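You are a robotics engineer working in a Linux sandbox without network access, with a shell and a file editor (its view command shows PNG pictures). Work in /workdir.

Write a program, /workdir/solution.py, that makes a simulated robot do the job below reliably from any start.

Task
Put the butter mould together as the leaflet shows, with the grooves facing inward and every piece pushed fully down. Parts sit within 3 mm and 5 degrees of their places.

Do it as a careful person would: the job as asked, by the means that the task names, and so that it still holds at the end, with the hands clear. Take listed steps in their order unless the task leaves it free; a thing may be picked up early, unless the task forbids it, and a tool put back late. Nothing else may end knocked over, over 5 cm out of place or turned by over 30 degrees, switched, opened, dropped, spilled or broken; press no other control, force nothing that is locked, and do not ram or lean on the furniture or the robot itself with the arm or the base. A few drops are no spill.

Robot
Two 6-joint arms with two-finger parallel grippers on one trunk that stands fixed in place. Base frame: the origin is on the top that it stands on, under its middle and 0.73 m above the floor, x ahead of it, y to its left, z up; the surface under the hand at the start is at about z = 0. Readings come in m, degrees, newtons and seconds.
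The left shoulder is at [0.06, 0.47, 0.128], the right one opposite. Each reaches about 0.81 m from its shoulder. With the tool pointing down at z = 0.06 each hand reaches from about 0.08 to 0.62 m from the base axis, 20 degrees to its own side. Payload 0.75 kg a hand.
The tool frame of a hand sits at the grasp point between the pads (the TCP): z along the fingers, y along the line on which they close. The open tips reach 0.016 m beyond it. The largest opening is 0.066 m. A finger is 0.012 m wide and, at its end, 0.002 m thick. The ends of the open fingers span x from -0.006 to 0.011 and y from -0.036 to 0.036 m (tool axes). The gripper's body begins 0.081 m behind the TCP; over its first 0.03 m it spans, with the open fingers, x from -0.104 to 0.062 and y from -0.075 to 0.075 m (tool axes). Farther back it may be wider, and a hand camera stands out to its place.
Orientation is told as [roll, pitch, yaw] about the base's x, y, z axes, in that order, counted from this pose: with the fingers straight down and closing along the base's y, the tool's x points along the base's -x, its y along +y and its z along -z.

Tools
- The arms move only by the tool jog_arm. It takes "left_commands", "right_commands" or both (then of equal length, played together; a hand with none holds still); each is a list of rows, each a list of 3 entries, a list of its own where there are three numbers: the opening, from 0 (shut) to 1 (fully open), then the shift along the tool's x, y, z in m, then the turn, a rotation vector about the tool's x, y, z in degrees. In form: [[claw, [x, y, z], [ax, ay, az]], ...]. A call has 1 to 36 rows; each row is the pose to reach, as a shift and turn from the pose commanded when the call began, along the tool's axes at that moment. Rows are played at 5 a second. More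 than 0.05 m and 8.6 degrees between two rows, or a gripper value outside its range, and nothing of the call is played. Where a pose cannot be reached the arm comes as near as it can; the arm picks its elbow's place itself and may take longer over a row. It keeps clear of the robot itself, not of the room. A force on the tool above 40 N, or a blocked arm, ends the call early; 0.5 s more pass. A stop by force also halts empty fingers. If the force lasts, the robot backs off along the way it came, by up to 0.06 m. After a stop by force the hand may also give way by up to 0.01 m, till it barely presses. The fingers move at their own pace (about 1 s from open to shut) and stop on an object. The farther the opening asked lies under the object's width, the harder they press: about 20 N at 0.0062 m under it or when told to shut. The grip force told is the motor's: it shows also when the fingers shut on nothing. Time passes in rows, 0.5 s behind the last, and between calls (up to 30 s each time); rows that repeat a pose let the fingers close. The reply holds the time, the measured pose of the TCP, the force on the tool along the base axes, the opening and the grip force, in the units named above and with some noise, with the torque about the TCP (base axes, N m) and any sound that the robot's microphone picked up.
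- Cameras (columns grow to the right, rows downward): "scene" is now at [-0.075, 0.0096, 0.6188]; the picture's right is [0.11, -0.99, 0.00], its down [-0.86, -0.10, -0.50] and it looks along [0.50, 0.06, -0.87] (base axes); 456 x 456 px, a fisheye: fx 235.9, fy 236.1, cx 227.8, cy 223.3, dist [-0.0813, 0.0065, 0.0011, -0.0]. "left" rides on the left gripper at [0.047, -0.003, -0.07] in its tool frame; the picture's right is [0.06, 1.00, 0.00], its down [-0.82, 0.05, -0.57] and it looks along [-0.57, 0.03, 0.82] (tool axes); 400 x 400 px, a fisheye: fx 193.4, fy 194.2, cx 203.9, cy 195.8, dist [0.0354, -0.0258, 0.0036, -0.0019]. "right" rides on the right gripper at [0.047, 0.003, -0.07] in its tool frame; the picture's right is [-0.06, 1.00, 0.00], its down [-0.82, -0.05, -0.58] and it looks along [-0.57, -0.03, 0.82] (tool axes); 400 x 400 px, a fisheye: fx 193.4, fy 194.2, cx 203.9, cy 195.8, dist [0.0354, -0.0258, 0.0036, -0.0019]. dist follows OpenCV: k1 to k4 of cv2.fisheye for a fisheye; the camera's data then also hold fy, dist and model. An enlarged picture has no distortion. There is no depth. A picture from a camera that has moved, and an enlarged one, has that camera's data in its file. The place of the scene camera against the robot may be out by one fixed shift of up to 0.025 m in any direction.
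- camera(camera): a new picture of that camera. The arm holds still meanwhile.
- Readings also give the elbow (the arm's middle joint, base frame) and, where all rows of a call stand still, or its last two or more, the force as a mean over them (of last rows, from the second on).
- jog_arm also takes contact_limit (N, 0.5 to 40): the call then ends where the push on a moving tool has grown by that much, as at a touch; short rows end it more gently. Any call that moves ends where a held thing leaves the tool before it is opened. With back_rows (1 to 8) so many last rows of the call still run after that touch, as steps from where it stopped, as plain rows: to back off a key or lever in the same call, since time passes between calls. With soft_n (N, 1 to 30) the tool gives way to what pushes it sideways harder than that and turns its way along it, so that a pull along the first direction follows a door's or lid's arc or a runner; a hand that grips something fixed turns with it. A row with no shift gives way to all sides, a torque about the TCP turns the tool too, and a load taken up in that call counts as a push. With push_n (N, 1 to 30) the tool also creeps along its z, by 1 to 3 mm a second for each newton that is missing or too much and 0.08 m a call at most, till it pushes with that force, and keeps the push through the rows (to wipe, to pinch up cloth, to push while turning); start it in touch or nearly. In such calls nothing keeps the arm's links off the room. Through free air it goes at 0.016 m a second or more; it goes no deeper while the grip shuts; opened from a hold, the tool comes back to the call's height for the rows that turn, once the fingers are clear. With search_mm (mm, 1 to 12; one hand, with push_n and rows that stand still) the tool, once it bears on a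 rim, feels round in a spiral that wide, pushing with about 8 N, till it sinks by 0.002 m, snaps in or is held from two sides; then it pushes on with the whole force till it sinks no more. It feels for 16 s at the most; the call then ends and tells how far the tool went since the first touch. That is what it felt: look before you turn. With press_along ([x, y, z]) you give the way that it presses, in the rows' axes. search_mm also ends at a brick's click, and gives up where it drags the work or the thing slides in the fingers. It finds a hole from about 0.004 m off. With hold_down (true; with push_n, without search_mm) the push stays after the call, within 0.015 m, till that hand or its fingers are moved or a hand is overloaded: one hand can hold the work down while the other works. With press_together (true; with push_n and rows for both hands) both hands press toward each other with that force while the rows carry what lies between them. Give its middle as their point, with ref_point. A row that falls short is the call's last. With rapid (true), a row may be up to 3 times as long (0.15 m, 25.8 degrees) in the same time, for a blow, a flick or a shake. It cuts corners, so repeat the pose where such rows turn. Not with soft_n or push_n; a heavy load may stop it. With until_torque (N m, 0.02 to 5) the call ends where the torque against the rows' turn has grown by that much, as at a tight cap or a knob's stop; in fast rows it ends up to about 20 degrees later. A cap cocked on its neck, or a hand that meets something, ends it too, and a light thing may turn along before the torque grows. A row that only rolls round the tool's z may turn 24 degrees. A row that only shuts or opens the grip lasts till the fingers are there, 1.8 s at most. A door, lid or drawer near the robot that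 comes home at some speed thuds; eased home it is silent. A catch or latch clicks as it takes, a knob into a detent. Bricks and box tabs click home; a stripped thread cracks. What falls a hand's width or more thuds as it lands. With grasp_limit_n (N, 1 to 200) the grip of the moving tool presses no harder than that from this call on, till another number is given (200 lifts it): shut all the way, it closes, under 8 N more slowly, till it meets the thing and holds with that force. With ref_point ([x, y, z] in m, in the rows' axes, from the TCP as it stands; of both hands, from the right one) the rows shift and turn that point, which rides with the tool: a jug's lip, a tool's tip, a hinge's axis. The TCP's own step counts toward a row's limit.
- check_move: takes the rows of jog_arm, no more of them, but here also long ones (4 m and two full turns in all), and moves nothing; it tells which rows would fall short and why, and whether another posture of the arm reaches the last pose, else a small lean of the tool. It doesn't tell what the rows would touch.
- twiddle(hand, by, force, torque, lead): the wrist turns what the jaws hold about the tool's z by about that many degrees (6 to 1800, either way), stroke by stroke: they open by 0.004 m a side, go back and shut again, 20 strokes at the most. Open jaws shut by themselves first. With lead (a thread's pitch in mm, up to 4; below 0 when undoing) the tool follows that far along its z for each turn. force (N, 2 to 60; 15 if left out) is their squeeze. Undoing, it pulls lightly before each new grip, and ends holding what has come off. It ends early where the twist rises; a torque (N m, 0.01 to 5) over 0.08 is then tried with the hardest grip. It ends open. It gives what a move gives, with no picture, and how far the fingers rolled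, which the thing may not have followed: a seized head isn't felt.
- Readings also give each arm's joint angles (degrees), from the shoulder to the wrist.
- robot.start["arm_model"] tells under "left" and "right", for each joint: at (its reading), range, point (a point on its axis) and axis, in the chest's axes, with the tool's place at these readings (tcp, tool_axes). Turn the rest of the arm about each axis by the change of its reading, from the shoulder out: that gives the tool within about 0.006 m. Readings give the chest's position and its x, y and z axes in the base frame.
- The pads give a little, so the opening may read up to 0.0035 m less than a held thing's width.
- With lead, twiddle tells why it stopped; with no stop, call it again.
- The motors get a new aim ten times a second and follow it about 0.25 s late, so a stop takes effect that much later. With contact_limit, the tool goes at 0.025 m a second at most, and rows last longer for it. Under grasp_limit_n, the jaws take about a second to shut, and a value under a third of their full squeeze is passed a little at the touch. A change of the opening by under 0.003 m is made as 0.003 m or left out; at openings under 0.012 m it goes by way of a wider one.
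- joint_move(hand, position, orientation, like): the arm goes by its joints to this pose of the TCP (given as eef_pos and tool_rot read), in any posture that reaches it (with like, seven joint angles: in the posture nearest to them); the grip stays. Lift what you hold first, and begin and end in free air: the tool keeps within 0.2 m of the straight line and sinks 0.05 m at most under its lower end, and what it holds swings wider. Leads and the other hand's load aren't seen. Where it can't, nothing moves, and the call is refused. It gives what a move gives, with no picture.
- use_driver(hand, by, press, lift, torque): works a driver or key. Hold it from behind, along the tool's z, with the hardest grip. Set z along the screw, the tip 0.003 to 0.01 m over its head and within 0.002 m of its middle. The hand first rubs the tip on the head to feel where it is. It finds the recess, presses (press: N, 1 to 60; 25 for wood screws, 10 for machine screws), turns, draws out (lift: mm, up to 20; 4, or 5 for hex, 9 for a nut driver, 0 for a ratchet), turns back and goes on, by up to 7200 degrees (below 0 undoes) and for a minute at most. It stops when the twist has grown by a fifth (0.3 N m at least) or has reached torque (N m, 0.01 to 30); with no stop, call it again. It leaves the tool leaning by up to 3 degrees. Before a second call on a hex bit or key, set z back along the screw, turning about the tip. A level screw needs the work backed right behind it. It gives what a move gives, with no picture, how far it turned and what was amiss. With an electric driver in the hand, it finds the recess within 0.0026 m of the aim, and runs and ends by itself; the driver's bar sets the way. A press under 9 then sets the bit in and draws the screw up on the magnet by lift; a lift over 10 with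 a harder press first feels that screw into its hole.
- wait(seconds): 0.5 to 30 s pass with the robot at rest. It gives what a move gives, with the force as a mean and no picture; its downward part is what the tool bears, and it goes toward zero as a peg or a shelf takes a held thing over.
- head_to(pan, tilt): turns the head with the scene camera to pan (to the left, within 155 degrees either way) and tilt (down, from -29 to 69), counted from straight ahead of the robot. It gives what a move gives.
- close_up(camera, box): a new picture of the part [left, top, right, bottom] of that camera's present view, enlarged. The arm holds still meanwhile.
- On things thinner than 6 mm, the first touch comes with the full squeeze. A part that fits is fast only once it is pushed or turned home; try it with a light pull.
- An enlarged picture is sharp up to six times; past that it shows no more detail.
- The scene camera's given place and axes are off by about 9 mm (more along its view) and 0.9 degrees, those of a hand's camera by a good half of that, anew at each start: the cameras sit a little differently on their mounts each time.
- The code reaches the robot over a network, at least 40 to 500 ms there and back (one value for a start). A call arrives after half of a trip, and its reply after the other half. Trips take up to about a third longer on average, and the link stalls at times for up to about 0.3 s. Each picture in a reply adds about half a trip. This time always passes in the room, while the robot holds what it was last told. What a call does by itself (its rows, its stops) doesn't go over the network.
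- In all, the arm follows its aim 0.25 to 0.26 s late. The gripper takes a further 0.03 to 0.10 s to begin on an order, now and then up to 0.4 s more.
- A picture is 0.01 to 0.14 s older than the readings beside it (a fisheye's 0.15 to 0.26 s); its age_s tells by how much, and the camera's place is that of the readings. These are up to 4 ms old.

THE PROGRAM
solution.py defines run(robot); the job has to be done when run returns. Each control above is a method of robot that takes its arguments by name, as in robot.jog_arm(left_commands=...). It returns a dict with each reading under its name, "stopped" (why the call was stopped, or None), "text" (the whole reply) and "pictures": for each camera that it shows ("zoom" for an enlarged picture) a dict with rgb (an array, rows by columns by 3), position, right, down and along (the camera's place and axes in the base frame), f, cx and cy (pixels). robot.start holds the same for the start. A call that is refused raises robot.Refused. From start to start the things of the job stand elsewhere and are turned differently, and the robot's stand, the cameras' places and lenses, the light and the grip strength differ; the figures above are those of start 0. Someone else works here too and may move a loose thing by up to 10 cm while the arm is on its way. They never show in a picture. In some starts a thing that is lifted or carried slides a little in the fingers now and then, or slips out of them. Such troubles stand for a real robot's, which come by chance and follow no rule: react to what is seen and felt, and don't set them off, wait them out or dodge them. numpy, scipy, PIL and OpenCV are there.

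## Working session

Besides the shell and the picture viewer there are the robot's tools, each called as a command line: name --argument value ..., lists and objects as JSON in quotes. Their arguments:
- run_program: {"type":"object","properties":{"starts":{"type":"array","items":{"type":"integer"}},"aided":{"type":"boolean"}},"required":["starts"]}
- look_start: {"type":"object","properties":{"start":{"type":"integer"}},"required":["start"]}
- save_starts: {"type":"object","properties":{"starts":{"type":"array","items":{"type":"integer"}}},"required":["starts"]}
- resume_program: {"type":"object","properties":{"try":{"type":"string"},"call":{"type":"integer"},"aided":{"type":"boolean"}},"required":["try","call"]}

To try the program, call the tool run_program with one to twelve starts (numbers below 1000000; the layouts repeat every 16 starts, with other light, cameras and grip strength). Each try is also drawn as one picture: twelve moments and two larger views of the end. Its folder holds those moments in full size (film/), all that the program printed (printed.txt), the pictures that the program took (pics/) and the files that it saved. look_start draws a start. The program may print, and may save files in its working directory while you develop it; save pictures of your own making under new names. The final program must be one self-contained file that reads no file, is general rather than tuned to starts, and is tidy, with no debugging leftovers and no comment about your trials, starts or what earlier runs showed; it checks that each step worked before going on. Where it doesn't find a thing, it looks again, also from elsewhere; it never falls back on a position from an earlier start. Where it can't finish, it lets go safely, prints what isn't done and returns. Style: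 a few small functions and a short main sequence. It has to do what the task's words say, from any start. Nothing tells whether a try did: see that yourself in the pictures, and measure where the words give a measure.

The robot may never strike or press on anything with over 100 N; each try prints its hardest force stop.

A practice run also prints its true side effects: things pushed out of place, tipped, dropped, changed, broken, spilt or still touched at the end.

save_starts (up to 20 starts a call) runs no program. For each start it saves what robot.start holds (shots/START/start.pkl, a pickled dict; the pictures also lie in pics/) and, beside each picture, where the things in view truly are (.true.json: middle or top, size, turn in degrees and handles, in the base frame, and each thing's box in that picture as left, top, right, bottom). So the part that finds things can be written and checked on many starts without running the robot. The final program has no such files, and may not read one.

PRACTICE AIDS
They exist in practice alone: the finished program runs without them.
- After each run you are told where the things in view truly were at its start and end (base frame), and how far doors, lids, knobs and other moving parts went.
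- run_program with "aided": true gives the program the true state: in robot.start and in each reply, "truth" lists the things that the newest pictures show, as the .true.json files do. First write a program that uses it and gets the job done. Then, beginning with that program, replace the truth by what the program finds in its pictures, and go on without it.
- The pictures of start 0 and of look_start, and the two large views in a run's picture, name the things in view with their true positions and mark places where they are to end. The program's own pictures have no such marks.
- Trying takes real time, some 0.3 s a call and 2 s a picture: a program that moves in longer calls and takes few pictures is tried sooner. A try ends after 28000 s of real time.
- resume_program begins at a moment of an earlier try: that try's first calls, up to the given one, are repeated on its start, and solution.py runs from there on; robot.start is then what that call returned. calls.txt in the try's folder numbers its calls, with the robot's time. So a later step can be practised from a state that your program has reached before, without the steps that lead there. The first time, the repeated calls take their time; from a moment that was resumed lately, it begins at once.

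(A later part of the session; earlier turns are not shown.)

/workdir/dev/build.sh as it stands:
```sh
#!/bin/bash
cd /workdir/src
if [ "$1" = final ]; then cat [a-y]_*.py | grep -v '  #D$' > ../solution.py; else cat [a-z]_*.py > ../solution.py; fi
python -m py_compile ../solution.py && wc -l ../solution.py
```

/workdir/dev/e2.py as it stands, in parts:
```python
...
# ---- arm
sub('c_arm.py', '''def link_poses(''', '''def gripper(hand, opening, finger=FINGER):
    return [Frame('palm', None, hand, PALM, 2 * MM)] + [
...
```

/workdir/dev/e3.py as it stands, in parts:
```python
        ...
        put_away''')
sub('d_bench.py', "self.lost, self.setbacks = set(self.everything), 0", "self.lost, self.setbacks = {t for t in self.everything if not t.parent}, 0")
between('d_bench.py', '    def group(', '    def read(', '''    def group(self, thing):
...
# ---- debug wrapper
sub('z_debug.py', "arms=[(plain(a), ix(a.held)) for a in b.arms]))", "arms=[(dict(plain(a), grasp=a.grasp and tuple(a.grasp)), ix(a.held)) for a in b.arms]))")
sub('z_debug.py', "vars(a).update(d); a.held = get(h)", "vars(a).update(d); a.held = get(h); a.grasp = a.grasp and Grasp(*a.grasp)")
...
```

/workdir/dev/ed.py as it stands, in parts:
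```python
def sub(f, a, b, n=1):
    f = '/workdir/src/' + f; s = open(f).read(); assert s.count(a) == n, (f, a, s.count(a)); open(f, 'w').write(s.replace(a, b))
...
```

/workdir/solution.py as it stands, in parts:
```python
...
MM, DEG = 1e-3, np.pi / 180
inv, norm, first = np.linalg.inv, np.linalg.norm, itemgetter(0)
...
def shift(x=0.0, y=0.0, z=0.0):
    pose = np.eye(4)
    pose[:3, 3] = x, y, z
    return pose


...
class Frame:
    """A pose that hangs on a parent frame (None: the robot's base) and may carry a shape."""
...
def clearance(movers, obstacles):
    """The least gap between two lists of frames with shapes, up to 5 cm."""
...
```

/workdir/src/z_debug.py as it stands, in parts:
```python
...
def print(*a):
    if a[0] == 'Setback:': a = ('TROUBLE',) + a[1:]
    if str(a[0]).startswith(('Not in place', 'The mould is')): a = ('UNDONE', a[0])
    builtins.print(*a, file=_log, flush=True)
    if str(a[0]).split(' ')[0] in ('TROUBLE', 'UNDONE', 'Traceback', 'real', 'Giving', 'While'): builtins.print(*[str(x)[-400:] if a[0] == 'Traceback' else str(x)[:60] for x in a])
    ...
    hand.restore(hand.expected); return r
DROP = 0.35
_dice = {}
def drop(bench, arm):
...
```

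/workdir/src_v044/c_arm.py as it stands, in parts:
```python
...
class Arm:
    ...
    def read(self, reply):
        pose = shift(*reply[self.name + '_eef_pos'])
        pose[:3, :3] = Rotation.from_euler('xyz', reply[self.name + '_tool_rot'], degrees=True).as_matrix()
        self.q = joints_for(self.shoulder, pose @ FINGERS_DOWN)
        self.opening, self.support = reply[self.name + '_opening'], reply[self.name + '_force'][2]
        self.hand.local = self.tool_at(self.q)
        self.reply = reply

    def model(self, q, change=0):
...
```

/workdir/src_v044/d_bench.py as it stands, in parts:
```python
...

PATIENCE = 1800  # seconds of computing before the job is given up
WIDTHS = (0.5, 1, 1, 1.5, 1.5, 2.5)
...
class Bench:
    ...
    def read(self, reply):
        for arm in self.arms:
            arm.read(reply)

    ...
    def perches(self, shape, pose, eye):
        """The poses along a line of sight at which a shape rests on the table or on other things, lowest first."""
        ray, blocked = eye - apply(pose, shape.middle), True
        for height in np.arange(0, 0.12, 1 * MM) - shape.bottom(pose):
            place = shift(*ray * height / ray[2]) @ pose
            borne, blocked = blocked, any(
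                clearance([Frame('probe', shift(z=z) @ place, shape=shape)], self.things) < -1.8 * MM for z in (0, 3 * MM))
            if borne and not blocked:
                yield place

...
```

```bash
cd /workdir && cat src/f_task.py
```

```text
# ---------------------------------------------------------------- handling the parts

SEAT = {LONG_BOARD: (0, 34.5, 20), END_BOARD: (60, 0, 28), YOKE: (81, 0, 46), PRESSER: (0, 0, 68)}
INSERTION = {LONG_BOARD: 14 * MM, END_BOARD: 52 * MM, YOKE: 34 * MM, PRESSER: 12 * MM}
# How far aside a part may seem to be once it is down. Slots centre all but the presser, which has play.
LEEWAY = {LONG_BOARD: 4 * MM, END_BOARD: 4 * MM, YOKE: 4 * MM, PRESSER: 1.4 * MM}


def free_seats(bench, shape):
    """Poses in the base's frame where a part of this shape belongs and none sits yet."""
    taken = [t.local for t in bench.things if t.parent is bench.base and t.shape is shape]
    seats = [turn('z', side) @ shift(*MM * np.array(SEAT[shape])) @ turn('z', flip)
             for side in (0, np.pi) for flip in ((-np.pi / 2, np.pi / 2) if shape in (END_BOARD, YOKE) else (0,))]
    return [seat for seat in seats if all(norm((seat - other)[:2, 3]) > 20 * MM for other in taken)]


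def adapted(bench, shape, seat):
    """A seat in the room, moved as far as the boards that take the part are seen to stand off their own seats."""
    if shape is LONG_BOARD:
        return bench.base.pose @ seat
    a, b = (apply(t.local @ inv(t.home), seat[:3, 3] + t.home[:3, 3] * [0, 1, 0]) for t in bench.long_boards)
    aside, yaw = (a + b) / 2 - seat[:3, 3], -np.arctan((b - a)[0] / (b - a)[1])
    if shape is PRESSER:
        aside, yaw = np.mean([(t.local - t.home)[:3, 3] for t in bench.end_boards], 0) / 2, 0
    return bench.base.pose @ nudged(seat, np.r_[aside, 0, 0, yaw])


def offset(pose, reference):
    """The shift and turn of a pose from another, along that one's axes."""
    return step_between(np.eye(4), inv(reference) @ pose)


def misfit(part, pose):
    """How far the part's lowest corners are from where a pose has them, along that pose's axes."""
    corners = apply(pose, part.shape.corners.reshape(-1, 3))
    corners = corners[corners[:, 2] < corners[:, 2].min() + 2 * MM]
    return abs((apply(part.pose @ inv(pose), corners) - corners) @ pose[:3, :3]).max(0)


def upward(height):
    return np.array([0, 0, height, 0, 0, 0])


def forward(arm, distance):
    return np.r_[distance * arm.hand.pose[:3, 2], 0, 0, 0]


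def tool_for(arm, pose):
    """The tool pose that gives the held part this pose."""
    return pose @ inv(arm.held.pose) @ arm.hand.pose


def close_in(bench, arm, part, grasp):
    """Brings the open fingers to just before a part, by sight."""
    arms = [a for a in bench.arms if a is arm or a.held is part]
    sideways = min(2 * MM, (grasp.opening - grasp.width) / 5)
    tolerance = np.array([4 * MM, sideways, 4 * MM, 2 * DEG, 3 * DEG, 2 * DEG])
    arm.open_to(grasp.opening)
    travel(bench, arm, arm.joints(drawn_back(part.pose @ grasp.tool, grasp, 40 * MM)))
    for attempt in range(5):
        bench.look(arms, part)
        ready = drawn_back(part.pose @ grasp.tool, grasp, 8 * MM)
        print('  pick', offset(arm.hand.pose, ready) / spread(1, 1))  #D
        if (abs(offset(arm.hand.pose, ready)) < tolerance * (1 + 0.2 * attempt)).all():
            return
        arm.arrive(ready, lambda: 1.4 * abs(offset(arm.hand.pose, ready) / tolerance).max())
    raise Trouble(f'cannot get over the {part.name}')


def reach_in(bench, arm, part, grasp):
    close_in(bench, arm, part, grasp)
    arm.glide(forward(arm, -offset(arm.hand.pose, part.pose @ grasp.tool)[2]), speed=0.025, contact_limit=25)


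def take(bench, arm, part, grasp):
    """Pinches a part, whether it lies somewhere or the other hand holds it."""
    reach_in(bench, arm, part, grasp)
    tool = part.pose @ grasp.tool
    for _ in range(3):
        miss = offset(arm.hand.pose, tool)[:3]
        if miss[2] < -min(8 * MM, 0.6 * grasp.depth):
            raise Trouble(f'the fingers do not get round the {part.name}')
        if abs(miss[1]) > 0.8 * MM or abs(miss[2]) > 0.2 * grasp.depth:
            arm.glide(np.r_[tool[:3, :3] @ miss * -0.8, 0, 0, 0])
    arm.open_to(0)
    miss = offset(arm.hand.pose, tool)
    print('  closed', arm.opening, arm.reply[arm.name + '_grip_force'], miss / spread(1, 1))  #D
    if abs(arm.opening - grasp.width) > 4.5 * MM:
        raise Trouble(f'missed the {part.name}')
    arm.grip.local = shift(*FINGERTIP)
    part.put(arm.hand.pose @ inv(grasp.tool @ nudged(np.eye(4), miss * [1, 0, 1, 0, 1, 0])), arm.grip)
    arm.held, arm.grasp = part, grasp


def get_clear(bench, arm):
    """Lifts a loaded hand, or draws an empty one back, till there is room around it."""
    others = [t for t in bench.everything if t is not arm.held] + [TABLE_TOP]
    for _ in range(3):
        if clearance(arm.body()[2:] + arm.load(arm.q), others) < 12 * MM:
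            arm.relax()
            if not arm.held and arm.claw == 0:
                arm.open_to(arm.opening + 14 * MM)
            arm.glide(upward(LIFT) if arm.held else forward(arm, -LIFT), speed=0.06)


def pick_up(bench, arm, part, grasp):
    try:
        take(bench, arm, part, grasp)
    except Trouble:
        bench.failed.append(part.pose @ grasp.tool)
        if not part.parent:
            bench.lost.add(part)
        raise
    get_clear(bench, arm)
    check_grip(bench, arm)


def check_grip(bench, arm):
    part, fit = arm.held, Fit({arm.grip: GRIP_DOUBT})
    seen = fit.solve([bench.view(arm.camera, [part])], [part], bench.known, (1, 2, 2, 3, 4))
    print('  lifted', support(seen), step_between(inv(arm.grasp.tool), inv(arm.hand.pose) @ part.pose) / spread(1, 1))  #D
    if support(seen) < 0.45:
        fit.restore(fit.expected)
    return support(seen) >= 0.45


def let_go(arm):
    """Opens the fingers and draws them back off what they held."""
    arm.held = None
    arm.relax()
    arm.open_to(arm.opening + 14 * MM)
    arm.glide(forward(arm, -arm.grasp.depth - 20 * MM), speed=0.08)


def push_down(arm, pose):
    """Lowers the held part step by step till the arm presses on it."""
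    aim, unsupported = (arm.held.pose - pose)[2, 3], arm.support
    for _ in range(12):
        drop = np.clip(aim + 6 * MM, 4 * MM, 12 * MM)
        arm.glide(upward(-drop), speed=0.02)
        aim -= drop
        short = (arm.held.pose - pose)[2, 3] - aim
        print('  down', offset(arm.held.pose, pose) / spread(1, 1), round(arm.support - unsupported, 1))  #D
        if short > 15 * MM or short > 4 * MM and arm.support - unsupported > 7:
            return


def insert(bench, arm, seat):
    """Lines the held part up over its seat, pushes it down, and lets go once it is seen to be in."""
    part, above, aside = arm.held, shift(z=INSERTION[arm.held.shape] + 4 * MM), np.zeros(2)
    hover = Frame('load', above @ bench.base.pose @ seat, shape=part.shape)
    travel(bench, arm, arm.joints(tool_for(arm, shift(z=18 * MM) @ hover.pose)))
    busy = arm.body(arm.joints(tool_for(arm, hover.pose)))
    arms = bench.arms if watch(bench, bench.other(arm), hover, busy, (22, 32, 42), 0.2 * bench.setbacks) else [arm]
    arms = sorted(arms, key=lambda a: a is not arm)
    for attempt in range(10):
        bench.look(arms, bench.base)
        goal = adapted(bench, part.shape, seat) @ shift(*aside)
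        print('  hover', offset(part.pose, above @ goal) / spread(1, 1), 'goal', offset(goal, bench.base.pose @ seat) / spread(1, 1))  #D

        def badness():
            return (misfit(part, above @ goal) / [0.55 * MM, 0.55 * MM, 2.5 * MM]).max()
        far = badness() > 6
        if badness() > 1.2:
            arm.arrive(tool_for(arm, above @ goal), badness)
        if far:
            continue
        push_down(arm, goal)
        bench.look(arms, bench.base)
        off = offset(part.pose, bench.base.pose @ seat)
        print('  seat', off / spread(1, 1))  #D
        if off[2] < 2.5 * MM and norm(off[:2]) < LEEWAY[part.shape] + 0.1 * MM * attempt:
            return release(bench, arms, seat)
        aside = np.clip(aside - np.clip(0.25 * off[:2], -0.5 * MM, 0.5 * MM), -1 * MM, 1 * MM)
        arm.relax()
        arm.glide(upward((above @ goal - part.pose)[2, 3] + 8 * MM))
    raise Trouble(f'the {part.name} does not go in')


def release(bench, arms, seat):
    part = arms[0].held
    part.put(bench.base.pose @ seat, bench.base)
    let_go(arms[0])
    bench.look(arms, part, loose=part)
    off = offset(part.local, seat)
    print('  released', off / spread(1, 1))  #D
    if off[2] > 3 * MM or norm(off[:2]) > LEEWAY[part.shape] + 1 * MM:
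        part.put(part.pose)
        raise Trouble(f'the {part.name} did not stay in its seat')


def set_down(bench, arm, spot):
    part, hover = arm.held, shift(z=10 * MM) @ spot
    travel(bench, arm, arm.joints(tool_for(arm, shift(z=30 * MM) @ spot)))
    check_grip(bench, arm)
    arm.arrive(tool_for(arm, hover), lambda: misfit(part, hover).max() / (3.5 * MM))
    push_down(arm, spot)
    level = nudged(part.pose, tilt_of(part.pose))
    part.put(shift(z=-part.shape.bottom(level)) @ level)
    let_go(arm)


def put_away(bench, arm):
    """Stands the held part on the table or, if the grasp does not allow that, lays it on its side or its top."""
    for roll in (0, 90, 270, 180):
        if way := spare_spot(bench, arm.held, [present_hold(arm)], turn('x', roll * DEG)):
            return set_down(bench, arm, way.pose)
    raise Trouble(f'no room to put the {arm.held.name} down')


def hand_over(bench, giver):
    """Has the other hand take the held part by its top."""
    part, hold = giver.held, present_hold(giver)[2]
    way = meeting(bench, part, giver, hold)
    if not way:
        return put_away(bench, giver)
    print('MEET', way.cost, way.grasp.tool[:3, 3], lean_of(way.grasp.tool) / DEG, way.pose[:3, 3])  #D
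    travel(bench, giver, giver.joints(way.pose @ hold.tool))
    take(bench, way.arm, part, way.grasp)
    let_go(giver)


def shove(bench, part, way):
    print('PLAN', part.name, way.arm.name, 'fallen tilt', 0, 'SHOVE', (way.pose - part.pose)[:3, 3])  #D
    reach_in(bench, way.arm, part, way.grasp)
    bench.lost.add(part)
    way.arm.glide(step_between(part.pose, way.pose), contact_limit=25)


def retrieve(bench, part):
    """Gets a fallen part into a hand that holds it by its top, or first pushes it out into the open."""
    choice = list(odd_grasps(part))
    holds = list(itertools.islice(free_holds(bench, part, part.pose, choice), 50))
    needed = holds[0][0] + max(-3, 2 * bench.setbacks - 7) if holds else np.inf
    ways = [way for way in itertools.islice(shoves(bench, part, choice), 12 * int(needed > 4)) if way.cost < needed]
    if ways:
        return shove(bench, part, min(ways, key=first))
    if not holds:
        bench.lost.add(part)
        raise Trouble(f'no way to get hold of the {part.name}')
    _, arm, grasp = min(holds, key=lambda hold: hold[0] + (meeting(bench, part, *hold[1:]) or [20])[0])
    print('PLAN', part.name, arm.name, 'fallen tilt', round(lean_of(part.pose @ grasp.tool) / DEG), round(grasp.width / MM), np.array([grasp.opening, grasp.depth]) / MM, apply(grasp.tool, FINGERTIP) / MM, grasp.tool[:3, 1:3].T.ravel())  #D
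    pick_up(bench, arm, part, grasp)
    hand_over(bench, arm)


# ---------------------------------------------------------------- the job

def hunt(bench, thing, overview):
    """Searches for a lost thing with the scene camera, and then with the hands' cameras from several sides."""
    last, parent = thing.pose, thing.parent
    overview.forget(sightings([overview], bench.things, bench.known))
    guesses = bench.guesses(thing, overview, last)
    for attempt, pose in enumerate([guesses[0], guesses[0], last]):
        sight = Frame('sight', pose, shape=thing.shape)
        arms = sorted((a for a in bench.arms if not a.held), key=lambda a: norm(a.shoulder - pose[:3, 3]))
        arm = arms[attempt % len(arms)]
        arm.open_to(FULL_OPENING)
        if watch(bench, arm, sight, bench.other(arm).body(), (45, 58), 0.3 * (attempt + bench.setbacks)):
            bench.read(bench.robot.wait(seconds=1))
            view = bench.view(arm.camera, [sight], 50 if attempt < 2 else 200)
            bench.register(arm, view)
            if not bench.identify(thing, guesses, overview, arm, view):
                bench.identify(thing, bench.guesses(thing, view, last), overview, arm, view)
            park(bench, arm)
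        if thing not in bench.lost:
            for seat in free_seats(bench, thing.shape) if thing in bench.parts else []:
                if thing.shape.apart(thing.pose, bench.base.pose @ seat) < LEEWAY[thing.shape]:
                    thing.put(bench.base.pose @ seat, bench.base)
            return
    thing.put(last, parent)


def notice_drop(bench, arm):
    part = arm.held
    if part and arm.opening < arm.grasp.width - 4.5 * MM:
        part.put(shift(z=-part.shape.bottom(part.pose)) @ part.pose)
        bench.lost.add(part)
        arm.held = None


def take_stock(bench):
    """Gets the hands out of the way and brings up to date where everything is."""
    bench.read(bench.robot.wait(seconds=1))
    for step in (notice_drop, get_clear, park):
        for arm in sorted(bench.arms, key=lambda a: a.held is not None):
            step(bench, arm)
    overview = bench.survey()
    for thing in sorted(bench.everything[1:], key=lambda t: t.parent is not None):
        if thing in bench.lost and thing.parent:
            bench.check(thing, overview)
        if thing in bench.lost:
            hunt(bench, thing, overview)
    if bench.base in bench.lost:
        raise Trouble('cannot find the base')
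    if not bench.setbacks and bench.lost.isdisjoint(bench.parts):
        bench.earlier = overview


def calibrate_hand(bench, arm):
    """Shows a hand its own fingers over the base, and the base itself."""
    middle = bench.base.pose[:3, 3] + [0, 0, 0.03]
    bearing = np.arctan2(*(middle - arm.shoulder)[1::-1])
    arm.open_to(30 * MM)
    for swerve in (0, 20, -20, 40, -40):
        travel(bench, arm, viewpoint(arm, middle, bearing + swerve * DEG, 45 * DEG, 0.22, above=0))
        bench.read(bench.robot.wait(seconds=1))
        if bench.calibrate(arm):
            arm.open_to(FULL_OPENING)
            bench.look([arm], bench.base)
            return park(bench, arm)
    raise Trouble(f'the {arm.name} camera does not show the fingers')


def calibrate(bench):
    """Calibrates both hands, and takes the error that they share out of the scene camera's place."""
    for arm in bench.arms:
        calibrate_hand(bench, arm)
    shared = -np.mean([arm.bias[6:] for arm in bench.arms], 0) * [1, 1, 0]
    for frame in [bench.scene] + [t for t in bench.everything if not t.parent]:
        frame.local = shift(*shared) @ frame.local
    for arm in bench.arms:
        arm.bias[6:] += shared


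def undone(bench):
    return [part for part in bench.parts if part.parent is not bench.base or part in bench.lost]


def in_the_way(bench):
    """The parts on the base that have to come off again because an earlier one has left its seat."""
    rank, back = list(SEAT).index, inv(bench.base.pose)
    return [t for t in bench.parts if t in bench.things and rank(t.shape) > rank(undone(bench)[0].shape)
            and (abs(apply(back @ t.pose, t.shape.middle)) < BASE.high)[:2].all()]


def next_carry(bench, part, holds):
    if part in in_the_way(bench):
        return spare_spot(bench, part, holds[:12], np.eye(4))
    seats = [bench.base.pose @ seat for seat in free_seats(bench, part.shape)]
    return plan(bench, part, holds, seats, INSERTION[part.shape] + 22 * MM)


def deliver(bench, way):
    if way.arm.held.shape.bottom(way.pose) > 10 * MM:
        insert(bench, way.arm, inv(bench.base.pose) @ way.pose)
    else:
        set_down(bench, way.arm, way.pose)


def fetch(bench, part):
    way = next_carry(bench, part, list(free_holds(bench, part, part.pose, grasps(part.shape))))
    if not way:
        return retrieve(bench, part)
    print('PLAN', part.name, way.arm.name, round(way.cost, 2), 'tilt', round(lean_of(way.grasp.tool) / DEG), way.pose[:3, 3])  #D
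    pick_up(bench, way.arm, part, way.grasp)
    deliver(bench, way)


def carry_on(bench, arm):
    """Goes on with a part that a hand holds already, or lays it down if it is held badly or not due."""
    part = arm.held
    if not check_grip(bench, arm) or in_the_way(bench) or part.shape is not undone(bench)[0].shape:
        put_away(bench, arm)
        bench.lost.add(part)
    elif way := next_carry(bench, part, [present_hold(arm)]):
        print('PLAN', part.name, way.arm.name, round(way.cost, 2), 'tilt', round(lean_of(way.grasp.tool) / DEG), way.pose[:3, 3])  #D
        deliver(bench, way)
    else:
        hand_over(bench, arm)


def advance(bench):
    """Takes the job one carry further. Tells whether there was anything left to do."""
    if not undone(bench):
        return False
    alike = [part for part in undone(bench) if part.shape is undone(bench)[0].shape]
    due, holders = alike[0 if bench.setbacks < 5 else -1], [arm for arm in bench.arms if arm.held]
    if holders:
        carry_on(bench, holders[0])
    elif due in bench.lost:
        raise Trouble(f'cannot find the {due.name}')
    else:
        fetch(bench, [due, *in_the_way(bench)][-1])
    return True


def persist(bench, step):
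    """Takes stock and does a step, and does both again as long as there is hope."""
    for bench.setbacks in range(8):
        if time.process_time() > bench.deadline:
            raise Trouble('out of time')
        try:
            take_stock(bench)
            return step(bench)
        except Trouble as trouble:
            print('Setback:', trouble)
    raise Trouble('too many setbacks')


def give_up(bench):
    """Lays down whatever is held and moves the hands clear, as far as that goes."""
    for step in 3 * [notice_drop, get_clear, put_away] + [park]:
        for arm in bench.arms:
            try:
                if arm.held or step is not put_away:
                    step(bench, arm)
            except Trouble as trouble:
                print('While giving up:', trouble)


def run(robot):
    bench = Bench(robot)
    robot.head_to(pan=0, tilt=60)
    robot.wait(seconds=0.5)
    bench.scene.local = camera_pose(robot.camera(camera='scene')['pictures']['scene'])
    try:
        persist(bench, calibrate)
        if all(persist(bench, advance) for _ in range(50)):
            raise Trouble('no end to the carrying')
    except Trouble as trouble:
        print('Giving up:', trouble)
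        give_up(bench)
    left = ', '.join(part.name for part in undone(bench))
    print(f'Not in place: {left}.' if left else 'The mould is put together.')
```

```bash
cd /workdir && cp -r src src_v045 && cd dev && python - <<'E'
from ed import *
sub('z_debug.py','DROP = 0.35\n','DROP = 0\n')
sub('d_bench.py','PATIENCE = 1800','PATIENCE = 2700')
sub('d_bench.py','''            borne, blocked = blocked, any(
                clearance([Frame('probe', shift(z=z) @ place, shape=shape)], self.things) < -1.8 * MM for z in (0, 3 * MM))
''','''            probes = (Frame('probe', shift(z=z) @ place, shape=shape) for z in (0, 3 * MM))
            borne, blocked = blocked, any(clearance([probe], self.things) < -1.8 * MM for probe in probes)
''')
E
cd /workdir && dev/build.sh final && awk 'length>120{print FILENAME": "FNR": "length}' solution.py; python -m pyflakes solution.py 2>&1 | head; grep -n "print(\|open(\|#" solution.py; python - <<'E'
import ast,re,collections
s=open('/workdir/solution.py').read()
t=ast.parse(s)
names=collections.Counter(re.findall(r'[A-Za-z_]\w*',s))
for n in ast.walk(t):
    if isinstance(n,(ast.FunctionDef,ast.ClassDef)) and names[n.name]<2: print('unused def',n.name)
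    if isinstance(n,ast.Name) and isinstance(n.ctx,ast.Store) and names[n.id]<2: print('unused',n.id)
    if isinstance(n,ast.Attribute) and isinstance(n.ctx,ast.Store) and len(re.findall(r'\.'+n.attr+r'\b',s))<2: print('unused attr',n.attr)
    if isinstance(n,ast.FunctionDef):
        L=n.end_lineno-n.lineno+1
        if L>28: print('long',n.name,L)
        used={m.id for m in ast.walk(n) if isinstance(m,ast.Name) and isinstance(m.ctx,ast.Load)}
        for a in n.args.args:
            if a.arg not in used and a.arg!='self': print('unused arg',n.name,a.arg)
        for m in ast.walk(n):
            if isinstance(m,ast.Name) and isinstance(m.ctx,ast.Store) and m.id not in used and m.id!='_': print('unused local',n.name,m.id)
E
```

```text
1645 ../solution.py
python3.13: No module named pyflakes
26:# ---------------------------------------------------------------- geometry
175:# ---------------------------------------------------------------- the things, in mm from their feet
206:# ---------------------------------------------------------------- fitting shapes to pictures
427:# ---------------------------------------------------------------- finding things on the table
501:# ---------------------------------------------------------------- the arms
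699:# ---------------------------------------------------------------- the bench and what is seen of it
701:PATIENCE = 2700  # seconds of computing before the job is given up
959:# ---------------------------------------------------------------- planning grasps and carries
963:# For a pinch from the top: height of the fingertips, width there, and how far off the middle it may be, in mm.
1144:# ---------------------------------------------------------------- moving about
1229:            print('Trying another viewpoint:', trouble)
1233:# ---------------------------------------------------------------- handling the parts
1237:# How far aside a part may seem to be once it is down. Slots centre all but the presser, which has play.
1469:# ---------------------------------------------------------------- the job
1617:            print('Setback:', trouble)
1629:                print('While giving up:', trouble)
1642:        print('Giving up:', trouble)
1645:    print(f'Not in place: {left}.' if left else 'The mould is put together.')
unused def run
unused attr reply
```

```bash
cd /workdir/dev && python - <<'E'
from ed import *
sub('c_arm.py','        self.reply = reply\n','        self.reply = reply  #D\n')
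E
cd /workdir && dev/build.sh final && grep -n "\.reply" solution.py; md5sum solution.py; cp solution.py final_a.py
```

```text
1644 ../solution.py
ee33b29e7d257bd239bd321c59d6e2ca  solution.py
```

run_program --starts '[100,101,102,103,104,105,106,107,108,109]'

```text
start 100: the program ran to its end; ended at 686 s after 529 calls; force stops 0; side effects: none; picture: runs/046_start100/film.png
truly, at the start (base frame, m): mould base middle [0.265, -0.05, 0.017], turned -90.0 degrees; long mould board middle [0.148, 0.239, 0.036], turned -129.0 degrees; end board middle [0.156, 0.155, 0.032], turned -129.0 degrees; mould yoke middle [0.332, -0.22, 0.026], turned -92.0 degrees; long mould board middle [0.101, 0.277, 0.036], turned -129.0 degrees; end board middle [0.232, 0.248, 0.032], turned -129.0 degrees; mould yoke middle [0.429, -0.198, 0.026], turned -178.0 degrees; butter presser middle [0.423, -0.407, 0.025], turned -116.0 degrees; leaflet middle [0.608, -0.097, 0.133], turned -92.0 degrees; draining rack middle [0.148, 0.239, 0.008], turned -129.0 degrees
truly, at the end (base frame, m): mould base middle [0.265, -0.05, 0.017], turned -90.0 degrees; long mould board middle [0.3, -0.05, 0.05], turned -90.0 degrees; end board middle [0.266, -0.11, 0.054], turned -180.0 degrees; mould yoke middle [0.267, 0.031, 0.071], turned -89.0 degrees; long mould board middle [0.231, -0.051, 0.05], turned 90.0 degrees; end board middle [0.266, 0.009, 0.054], turned 0.0 degrees; mould yoke middle [0.265, -0.132, 0.071], turned 91.0 degrees; butter presser middle [0.267, -0.051, 0.093], turned 90.0 degrees; draining rack middle [0.146, 0.241, 0.008], turned -129.0 degrees
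The mould is put together.

start 101: the program ran to its end; ended at 818 s after 643 calls; force stops 0; side effects: none; picture: runs/046_start101/film.png
truly, at the start (base frame, m): mould base middle [0.198, -0.041, 0.017], turned 94.0 degrees; long mould board middle [0.242, 0.249, 0.036], turned -96.0 degrees; end board middle [0.295, 0.183, 0.032], turned -96.0 degrees; mould yoke middle [0.208, -0.25, 0.026], turned -135.0 degrees; long mould board middle [0.182, 0.254, 0.036], turned -96.0 degrees; end board middle [0.307, 0.302, 0.032], turned -96.0 degrees; mould yoke middle [0.18, -0.353, 0.026], turned 56.0 degrees; butter presser middle [0.346, -0.27, 0.025], turned 128.0 degrees; draining rack middle [0.242, 0.249, 0.008], turned -96.0 degrees; leaflet middle [0.536, -0.115, 0.133], turned -88.0 degrees
truly, at the end (base frame, m): mould base middle [0.198, -0.041, 0.017], turned 94.0 degrees; long mould board middle [0.232, -0.038, 0.05], turned -86.0 degrees; end board middle [0.202, -0.101, 0.054], turned -175.0 degrees; mould yoke middle [0.204, -0.122, 0.071], turned 95.0 degrees; long mould board middle [0.164, -0.044, 0.05], turned 94.0 degrees; end board middle [0.194, 0.019, 0.054], turned 4.0 degrees; mould yoke middle [0.193, 0.04, 0.071], turned 95.0 degrees; butter presser middle [0.199, -0.042, 0.093], turned 94.0 degrees; draining rack middle [0.241, 0.249, 0.008], turned -96.0 degrees
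Setback: right arm stopped: stopped in row 5 (right hand): the held thing left the tool; the commanded pose is now the measured one
The mould is put together.

start 102: the program ran to its end; ended at 595 s after 567 calls; force stops 0; side effects: none; picture: runs/046_start102/film.png
truly, at the start (base frame, m): mould base middle [0.224, -0.048, 0.017], turned -81.0 degrees; long mould board middle [0.283, 0.281, 0.036], turned -118.0 degrees; end board middle [0.308, 0.2, 0.032], turned -118.0 degrees; mould yoke middle [0.2, -0.275, 0.026], turned 55.0 degrees; long mould board middle [0.23, 0.309, 0.036], turned -118.0 degrees; end board middle [0.364, 0.306, 0.032], turned -118.0 degrees; mould yoke middle [0.372, -0.35, 0.026], turned -149.0 degrees; butter presser middle [0.393, -0.151, 0.025], turned 105.0 degrees; draining rack middle [0.283, 0.281, 0.008], turned -118.0 degrees; leaflet middle [0.591, -0.076, 0.133], turned -87.0 degrees
truly, at the end (base frame, m): mould base middle [0.224, -0.048, 0.017], turned -81.0 degrees; long mould board middle [0.258, -0.042, 0.05], turned -81.0 degrees; end board middle [0.232, -0.107, 0.054], turned -171.0 degrees; mould yoke middle [0.236, -0.128, 0.071], turned 100.0 degrees; long mould board middle [0.19, -0.054, 0.05], turned 99.0 degrees; end board middle [0.215, 0.011, 0.054], turned -171.0 degrees; mould yoke middle [0.211, 0.032, 0.071], turned -80.0 degrees; butter presser middle [0.224, -0.049, 0.093], turned 99.0 degrees; draining rack middle [0.282, 0.282, 0.008], turned -118.0 degrees
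The mould is put together.

start 103: the program ran to its end; ended at 637 s after 629 calls; force stops 0; side effects: none; picture: runs/046_start103/film.png
truly, at the start (base frame, m): mould base middle [0.414, 0.084, 0.017], turned -82.0 degrees; long mould board middle [0.356, 0.374, 0.036], turned -78.0 degrees; end board middle [0.426, 0.327, 0.032], turned -78.0 degrees; mould yoke middle [0.263, -0.013, 0.026], turned 176.0 degrees; long mould board middle [0.297, 0.362, 0.036], turned -78.0 degrees; end board middle [0.402, 0.445, 0.032], turned -78.0 degrees; mould yoke middle [0.18, 0.062, 0.026], turned -173.0 degrees; butter presser middle [0.458, -0.208, 0.025], turned -180.0 degrees; draining rack middle [0.356, 0.374, 0.008], turned -78.0 degrees
truly, at the end (base frame, m): mould base middle [0.414, 0.084, 0.017], turned -82.0 degrees; long mould board middle [0.448, 0.089, 0.05], turned -82.0 degrees; end board middle [0.423, 0.024, 0.054], turned 8.0 degrees; mould yoke middle [0.425, 0.004, 0.071], turned 98.0 degrees; long mould board middle [0.38, 0.079, 0.05], turned 98.0 degrees; end board middle [0.406, 0.144, 0.054], turned 8.0 degrees; mould yoke middle [0.402, 0.165, 0.071], turned 98.0 degrees; butter presser middle [0.415, 0.085, 0.093], turned 98.0 degrees; draining rack middle [0.356, 0.374, 0.008], turned -78.0 degrees
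The mould is put together.

start 104: the program ran to its end; ended at 661 s after 569 calls; force stops 0; side effects: none; picture: runs/046_start104/film.png
truly, at the start (base frame, m): mould base middle [0.297, -0.034, 0.017], turned -86.0 degrees; long mould board middle [0.241, 0.301, 0.036], turned -104.0 degrees; end board middle [0.284, 0.228, 0.032], turned -104.0 degrees; mould yoke middle [0.187, -0.272, 0.026], turned 74.0 degrees; long mould board middle [0.183, 0.316, 0.036], turned -104.0 degrees; end board middle [0.314, 0.344, 0.032], turned -104.0 degrees; mould yoke middle [0.453, -0.059, 0.026], turned -39.0 degrees; butter presser middle [0.433, -0.242, 0.025], turned 171.0 degrees; draining rack middle [0.241, 0.301, 0.008], turned -104.0 degrees; leaflet middle [0.635, 0.047, 0.133], turned -91.0 degrees
truly, at the end (base frame, m): mould base middle [0.297, -0.034, 0.017], turned -86.0 degrees; long mould board middle [0.332, -0.031, 0.05], turned -86.0 degrees; end board middle [0.3, -0.093, 0.054], turned 4.0 degrees; mould yoke middle [0.293, 0.048, 0.071], turned 94.0 degrees; long mould board middle [0.263, -0.035, 0.05], turned 94.0 degrees; end board middle [0.293, 0.026, 0.054], turned 3.0 degrees; mould yoke middle [0.303, -0.114, 0.071], turned -86.0 degrees; butter presser middle [0.298, -0.033, 0.093], turned -86.0 degrees; draining rack middle [0.241, 0.301, 0.008], turned -104.0 degrees
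Setback: right arm stopped: stopped (right hand): the held thing left the tool; the commanded pose is now the measured one
The mould is put together.

start 105: the program ran to its end; ended at 584 s after 553 calls; force stops 0; side effects: none; picture: runs/046_start105/film.png
truly, at the start (base frame, m): mould base middle [0.348, 0.119, 0.017], turned 93.0 degrees; long mould board middle [0.292, 0.414, 0.036], turned -110.0 degrees; end board middle [0.327, 0.337, 0.032], turned -110.0 degrees; mould yoke middle [0.186, -0.062, 0.026], turned -107.0 degrees; long mould board middle [0.235, 0.435, 0.036], turned -110.0 degrees; end board middle [0.369, 0.45, 0.032], turned -110.0 degrees; mould yoke middle [0.26, -0.187, 0.026], turned -159.0 degrees; butter presser middle [0.417, -0.172, 0.025], turned 35.0 degrees; draining rack middle [0.292, 0.414, 0.008], turned -110.0 degrees
truly, at the end (base frame, m): mould base middle [0.348, 0.119, 0.017], turned 93.0 degrees; long mould board middle [0.383, 0.122, 0.05], turned -87.0 degrees; end board middle [0.351, 0.059, 0.054], turned 3.0 degrees; mould yoke middle [0.344, 0.201, 0.071], turned -87.0 degrees; long mould board middle [0.313, 0.118, 0.05], turned 93.0 degrees; end board middle [0.345, 0.179, 0.054], turned -177.0 degrees; mould yoke middle [0.353, 0.04, 0.071], turned 93.0 degrees; butter presser middle [0.349, 0.12, 0.093], turned 93.0 degrees; draining rack middle [0.292, 0.414, 0.008], turned -110.0 degrees
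The mould is put together.

start 106: the program ran to its end; ended at 663 s after 539 calls; force stops 0; side effects: none; picture: runs/046_start106/film.png
truly, at the start (base frame, m): mould base middle [0.236, 0.034, 0.017], turned 37.0 degrees; long mould board middle [0.406, 0.369, 0.036], turned -88.0 degrees; end board middle [0.469, 0.311, 0.032], turned -88.0 degrees; mould yoke middle [0.246, -0.196, 0.026], turned -83.0 degrees; long mould board middle [0.346, 0.366, 0.036], turned -88.0 degrees; end board middle [0.464, 0.431, 0.032], turned -88.0 degrees; mould yoke middle [0.444, 0.035, 0.026], turned 155.0 degrees; butter presser middle [0.535, -0.281, 0.025], turned -92.0 degrees; draining rack middle [0.406, 0.369, 0.008], turned -88.0 degrees
truly, at the end (base frame, m): mould base middle [0.236, 0.034, 0.017], turned 37.0 degrees; long mould board middle [0.258, 0.007, 0.05], turned -142.0 degrees; end board middle [0.188, -0.002, 0.054], turned -52.0 degrees; mould yoke middle [0.172, -0.014, 0.071], turned 37.0 degrees; long mould board middle [0.215, 0.062, 0.05], turned 37.0 degrees; end board middle [0.284, 0.072, 0.054], turned 128.0 degrees; mould yoke middle [0.301, 0.085, 0.071], turned -142.0 degrees; butter presser middle [0.236, 0.035, 0.093], turned 38.0 degrees; draining rack middle [0.405, 0.369, 0.008], turned -88.0 degrees
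The mould is put together.

start 107: the program ran to its end; ended at 616 s after 512 calls; force stops 0; side effects: none; picture: runs/046_start107/film.png
truly, at the start (base frame, m): mould base middle [0.253, 0.053, 0.017], turned -16.0 degrees; long mould board middle [0.318, 0.38, 0.036], turned -60.0 degrees; end board middle [0.4, 0.358, 0.032], turned -60.0 degrees; mould yoke middle [0.13, -0.118, 0.026], turned -48.0 degrees; long mould board middle [0.266, 0.35, 0.036], turned -60.0 degrees; end board middle [0.34, 0.462, 0.032], turned -60.0 degrees; mould yoke middle [0.369, -0.144, 0.026], turned -153.0 degrees; butter presser middle [0.351, -0.28, 0.025], turned -11.0 degrees; draining rack middle [0.318, 0.38, 0.008], turned -60.0 degrees; leaflet middle [0.618, 0.143, 0.133], turned -97.0 degrees
truly, at the end (base frame, m): mould base middle [0.253, 0.053, 0.017], turned -16.0 degrees; long mould board middle [0.243, 0.02, 0.05], turned 164.0 degrees; end board middle [0.31, 0.037, 0.054], turned -106.0 degrees; mould yoke middle [0.175, 0.075, 0.071], turned -16.0 degrees; long mould board middle [0.261, 0.086, 0.05], turned -16.0 degrees; end board middle [0.194, 0.069, 0.054], turned -105.0 degrees; mould yoke middle [0.33, 0.031, 0.071], turned 165.0 degrees; butter presser middle [0.252, 0.053, 0.093], turned 164.0 degrees; draining rack middle [0.318, 0.38, 0.008], turned -60.0 degrees
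The mould is put together.

start 108: the program ran to its end; ended at 659 s after 559 calls; force stops 0; side effects: none; picture: runs/046_start108/film.png
truly, at the start (base frame, m): mould base middle [0.216, 0.031, 0.017], turned -14.0 degrees; long mould board middle [0.309, 0.344, 0.036], turned -76.0 degrees; end board middle [0.381, 0.3, 0.032], turned -76.0 degrees; mould yoke middle [0.234, -0.121, 0.026], turned 88.0 degrees; long mould board middle [0.25, 0.329, 0.036], turned -76.0 degrees; end board middle [0.352, 0.416, 0.032], turned -76.0 degrees; mould yoke middle [0.194, -0.279, 0.026], turned -12.0 degrees; butter presser middle [0.516, -0.224, 0.025], turned -64.0 degrees; leaflet middle [0.552, 0.127, 0.133], turned -89.0 degrees; draining rack middle [0.309, 0.344, 0.008], turned -76.0 degrees
truly, at the end (base frame, m): mould base middle [0.216, 0.031, 0.017], turned -14.0 degrees; long mould board middle [0.208, -0.002, 0.05], turned 166.0 degrees; end board middle [0.274, 0.018, 0.054], turned -104.0 degrees; mould yoke middle [0.295, 0.011, 0.071], turned 165.0 degrees; long mould board middle [0.225, 0.065, 0.05], turned -14.0 degrees; end board middle [0.158, 0.047, 0.054], turned -104.0 degrees; mould yoke middle [0.138, 0.05, 0.071], turned -14.0 degrees; butter presser middle [0.217, 0.032, 0.093], turned -14.0 degrees; draining rack middle [0.308, 0.344, 0.008], turned -76.0 degrees
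The mould is put together.

start 109: the program ran to its end; ended at 798 s after 591 calls; force stops 0; side effects: none; picture: runs/046_start109/film.png
truly, at the start (base frame, m): mould base middle [0.3, 0.026, 0.017], turned 3.0 degrees; long mould board middle [0.255, 0.308, 0.036], turned -112.0 degrees; end board middle [0.289, 0.23, 0.032], turned -112.0 degrees; mould yoke middle [0.149, -0.174, 0.026], turned -52.0 degrees; long mould board middle [0.2, 0.331, 0.036], turned -112.0 degrees; end board middle [0.334, 0.342, 0.032], turned -112.0 degrees; mould yoke middle [0.305, -0.199, 0.026], turned -30.0 degrees; butter presser middle [0.4, -0.344, 0.025], turned 173.0 degrees; draining rack middle [0.255, 0.308, 0.008], turned -112.0 degrees; leaflet middle [0.595, 0.005, 0.133], turned -92.0 degrees
truly, at the end (base frame, m): mould base middle [0.3, 0.026, 0.017], turned 3.0 degrees; long mould board middle [0.302, -0.008, 0.05], turned -177.0 degrees; end board middle [0.36, 0.031, 0.054], turned -87.0 degrees; mould yoke middle [0.381, 0.032, 0.071], turned 3.0 degrees; long mould board middle [0.298, 0.061, 0.05], turned 3.0 degrees; end board middle [0.24, 0.024, 0.054], turned 93.0 degrees; mould yoke middle [0.219, 0.022, 0.071], turned 3.0 degrees; butter presser middle [0.3, 0.026, 0.093], turned -177.0 degrees; draining rack middle [0.255, 0.309, 0.008], turned -112.0 degrees
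The mould is put together.
```

```bash
cd /workdir && md5sum solution.py final_a.py && cat > dev/final_check.py <<'E'
import numpy as np
# base(x,y,yaw), then L,E,Y,L,E,Y,P as (x,y,z,yaw) in mm, copied from the run's reply
D={
100:[(265,-50,-90),(300,-50,50,-90),(266,-110,54,-180),(267,31,71,-89),(231,-51,50,90),(266,9,54,0),(265,-132,71,91),(267,-51,93,90)],
101:[(198,-41,94),(232,-38,50,-86),(202,-101,54,-175),(204,-122,71,95),(164,-44,50,94),(194,19,54,4),(193,40,71,95),(199,-42,93,94)],
102:[(224,-48,-81),(258,-42,50,-81),(232,-107,54,-171),(236,-128,71,100),(190,-54,50,99),(215,11,54,-171),(211,32,71,-80),(224,-49,93,99)],
103:[(414,84,-82),(448,89,50,-82),(423,24,54,8),(425,4,71,98),(380,79,50,98),(406,144,54,8),(402,165,71,98),(415,85,93,98)],
104:[(297,-34,-86),(332,-31,50,-86),(300,-93,54,4),(293,48,71,94),(263,-35,50,94),(293,26,54,3),(303,-114,71,-86),(298,-33,93,-86)],
105:[(348,119,93),(383,122,50,-87),(351,59,54,3),(344,201,71,-87),(313,118,50,93),(345,179,54,-177),(353,40,71,93),(349,120,93,93)],
106:[(236,34,37),(258,7,50,-142),(188,-2,54,-52),(172,-14,71,37),(215,62,50,37),(284,72,54,128),(301,85,71,-142),(236,35,93,38)],
107:[(253,53,-16),(243,20,50,164),(310,37,54,-106),(175,75,71,-16),(261,86,50,-16),(194,69,54,-105),(330,31,71,165),(252,53,93,164)],
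108:[(216,31,-14),(208,-2,50,166),(274,18,54,-104),(295,11,71,165),(225,65,50,-14),(158,47,54,-104),(138,50,71,-14),(217,32,93,-14)],
109:[(300,26,3),(302,-8,50,-177),(360,31,54,-87),(381,32,71,3),(298,61,50,3),(240,24,54,93),(219,22,71,3),(300,26,93,-177)]}
N={'L':(0,34.5,50,0),'E':(60,0,54,90),'Y':(81,0,71,0),'P':(0,0,93,0)}
for s,(b,*ps) in D.items():
    c,n=np.cos(np.radians(b[2])),np.sin(np.radians(b[2])); out=[]; worst=0; ang=0; inward=True
    for k,p in zip('LEYLEYP',ps):
        dx,dy=p[0]-b[0],p[1]-b[1]; u,v=c*dx+n*dy,-n*dx+c*dy
        e=np.linalg.norm([abs(u)-N[k][0],abs(v)-N[k][1],p[2]-N[k][2]])
        a=(p[3]-b[2]-N[k][3]+90)%180-90
        if k=='L': inward&=(np.cos(np.radians(p[3]-b[2]))*v>0)
        out.append(f'{k}{e:.1f}'); worst=max(worst,e); ang=max(ang,abs(a))
    print(s,' '.join(out),'| worst %.1f mm, %d deg, same facing %s'%(worst,ang,inward))
E
python dev/final_check.py; ls runs/046_start101 runs/046_start101/film; cat runs/046_start101/printed.txt runs/046_start104/printed.txt
```

```text
ee33b29e7d257bd239bd321c59d6e2ca  solution.py
ee33b29e7d257bd239bd321c59d6e2ca  final_a.py
100 L0.5 E1.0 Y2.0 L1.1 E1.4 Y1.0 P2.2 | worst 2.2 mm, 1 deg, same facing True
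101 L0.7 E0.2 Y0.4 L0.7 E0.2 Y0.7 P1.4 | worst 1.4 mm, 1 deg, same facing True
102 L0.6 E1.4 Y0.7 L0.6 E0.5 Y0.3 P1.0 | worst 1.4 mm, 1 deg, same facing True
103 L0.3 E0.9 Y0.3 L0.3 E0.7 Y1.1 P1.4 | worst 1.4 mm, 0 deg, same facing True
104 L0.8 E1.5 Y2.0 L1.5 E0.2 Y0.9 P1.4 | worst 2.0 mm, 1 deg, same facing True
105 L1.3 E0.2 Y1.1 L1.0 E0.2 Y2.0 P1.4 | worst 2.0 mm, 0 deg, same facing True
106 L1.4 E0.1 Y1.0 L0.5 E1.9 Y2.3 P1.0 | worst 2.3 mm, 1 deg, same facing True
107 L0.5 E0.9 Y0.4 L1.5 E1.4 Y0.9 P1.0 | worst 1.5 mm, 1 deg, same facing True
108 L0.6 E1.5 Y0.6 L0.8 E1.5 Y0.8 P1.4 | worst 1.5 mm, 1 deg, same facing True
109 L0.5 E1.9 Y1.8 L0.6 E1.1 Y0.3 P0.0 | worst 1.9 mm, 0 deg, same facing True
runs/046_start101:
calls.txt
film
film.png
pics
printed.txt
solution.py

runs/046_start101/film:
00_0s.png
01_38s.png
02_74s.png
03_96s.png
04_137s.png
05_193s.png
06_268s.png
07_374s.png
08_517s.png
09_605s.png
10_723s.png
11_818s.png
Setback: right arm stopped: stopped in row 5 (right hand): the held thing left the tool; the commanded pose is now the measured one
The mould is put together.
Setback: right arm stopped: stopped (right hand): the held thing left the tool; the commanded pose is now the measured one
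The mould is put together.
```

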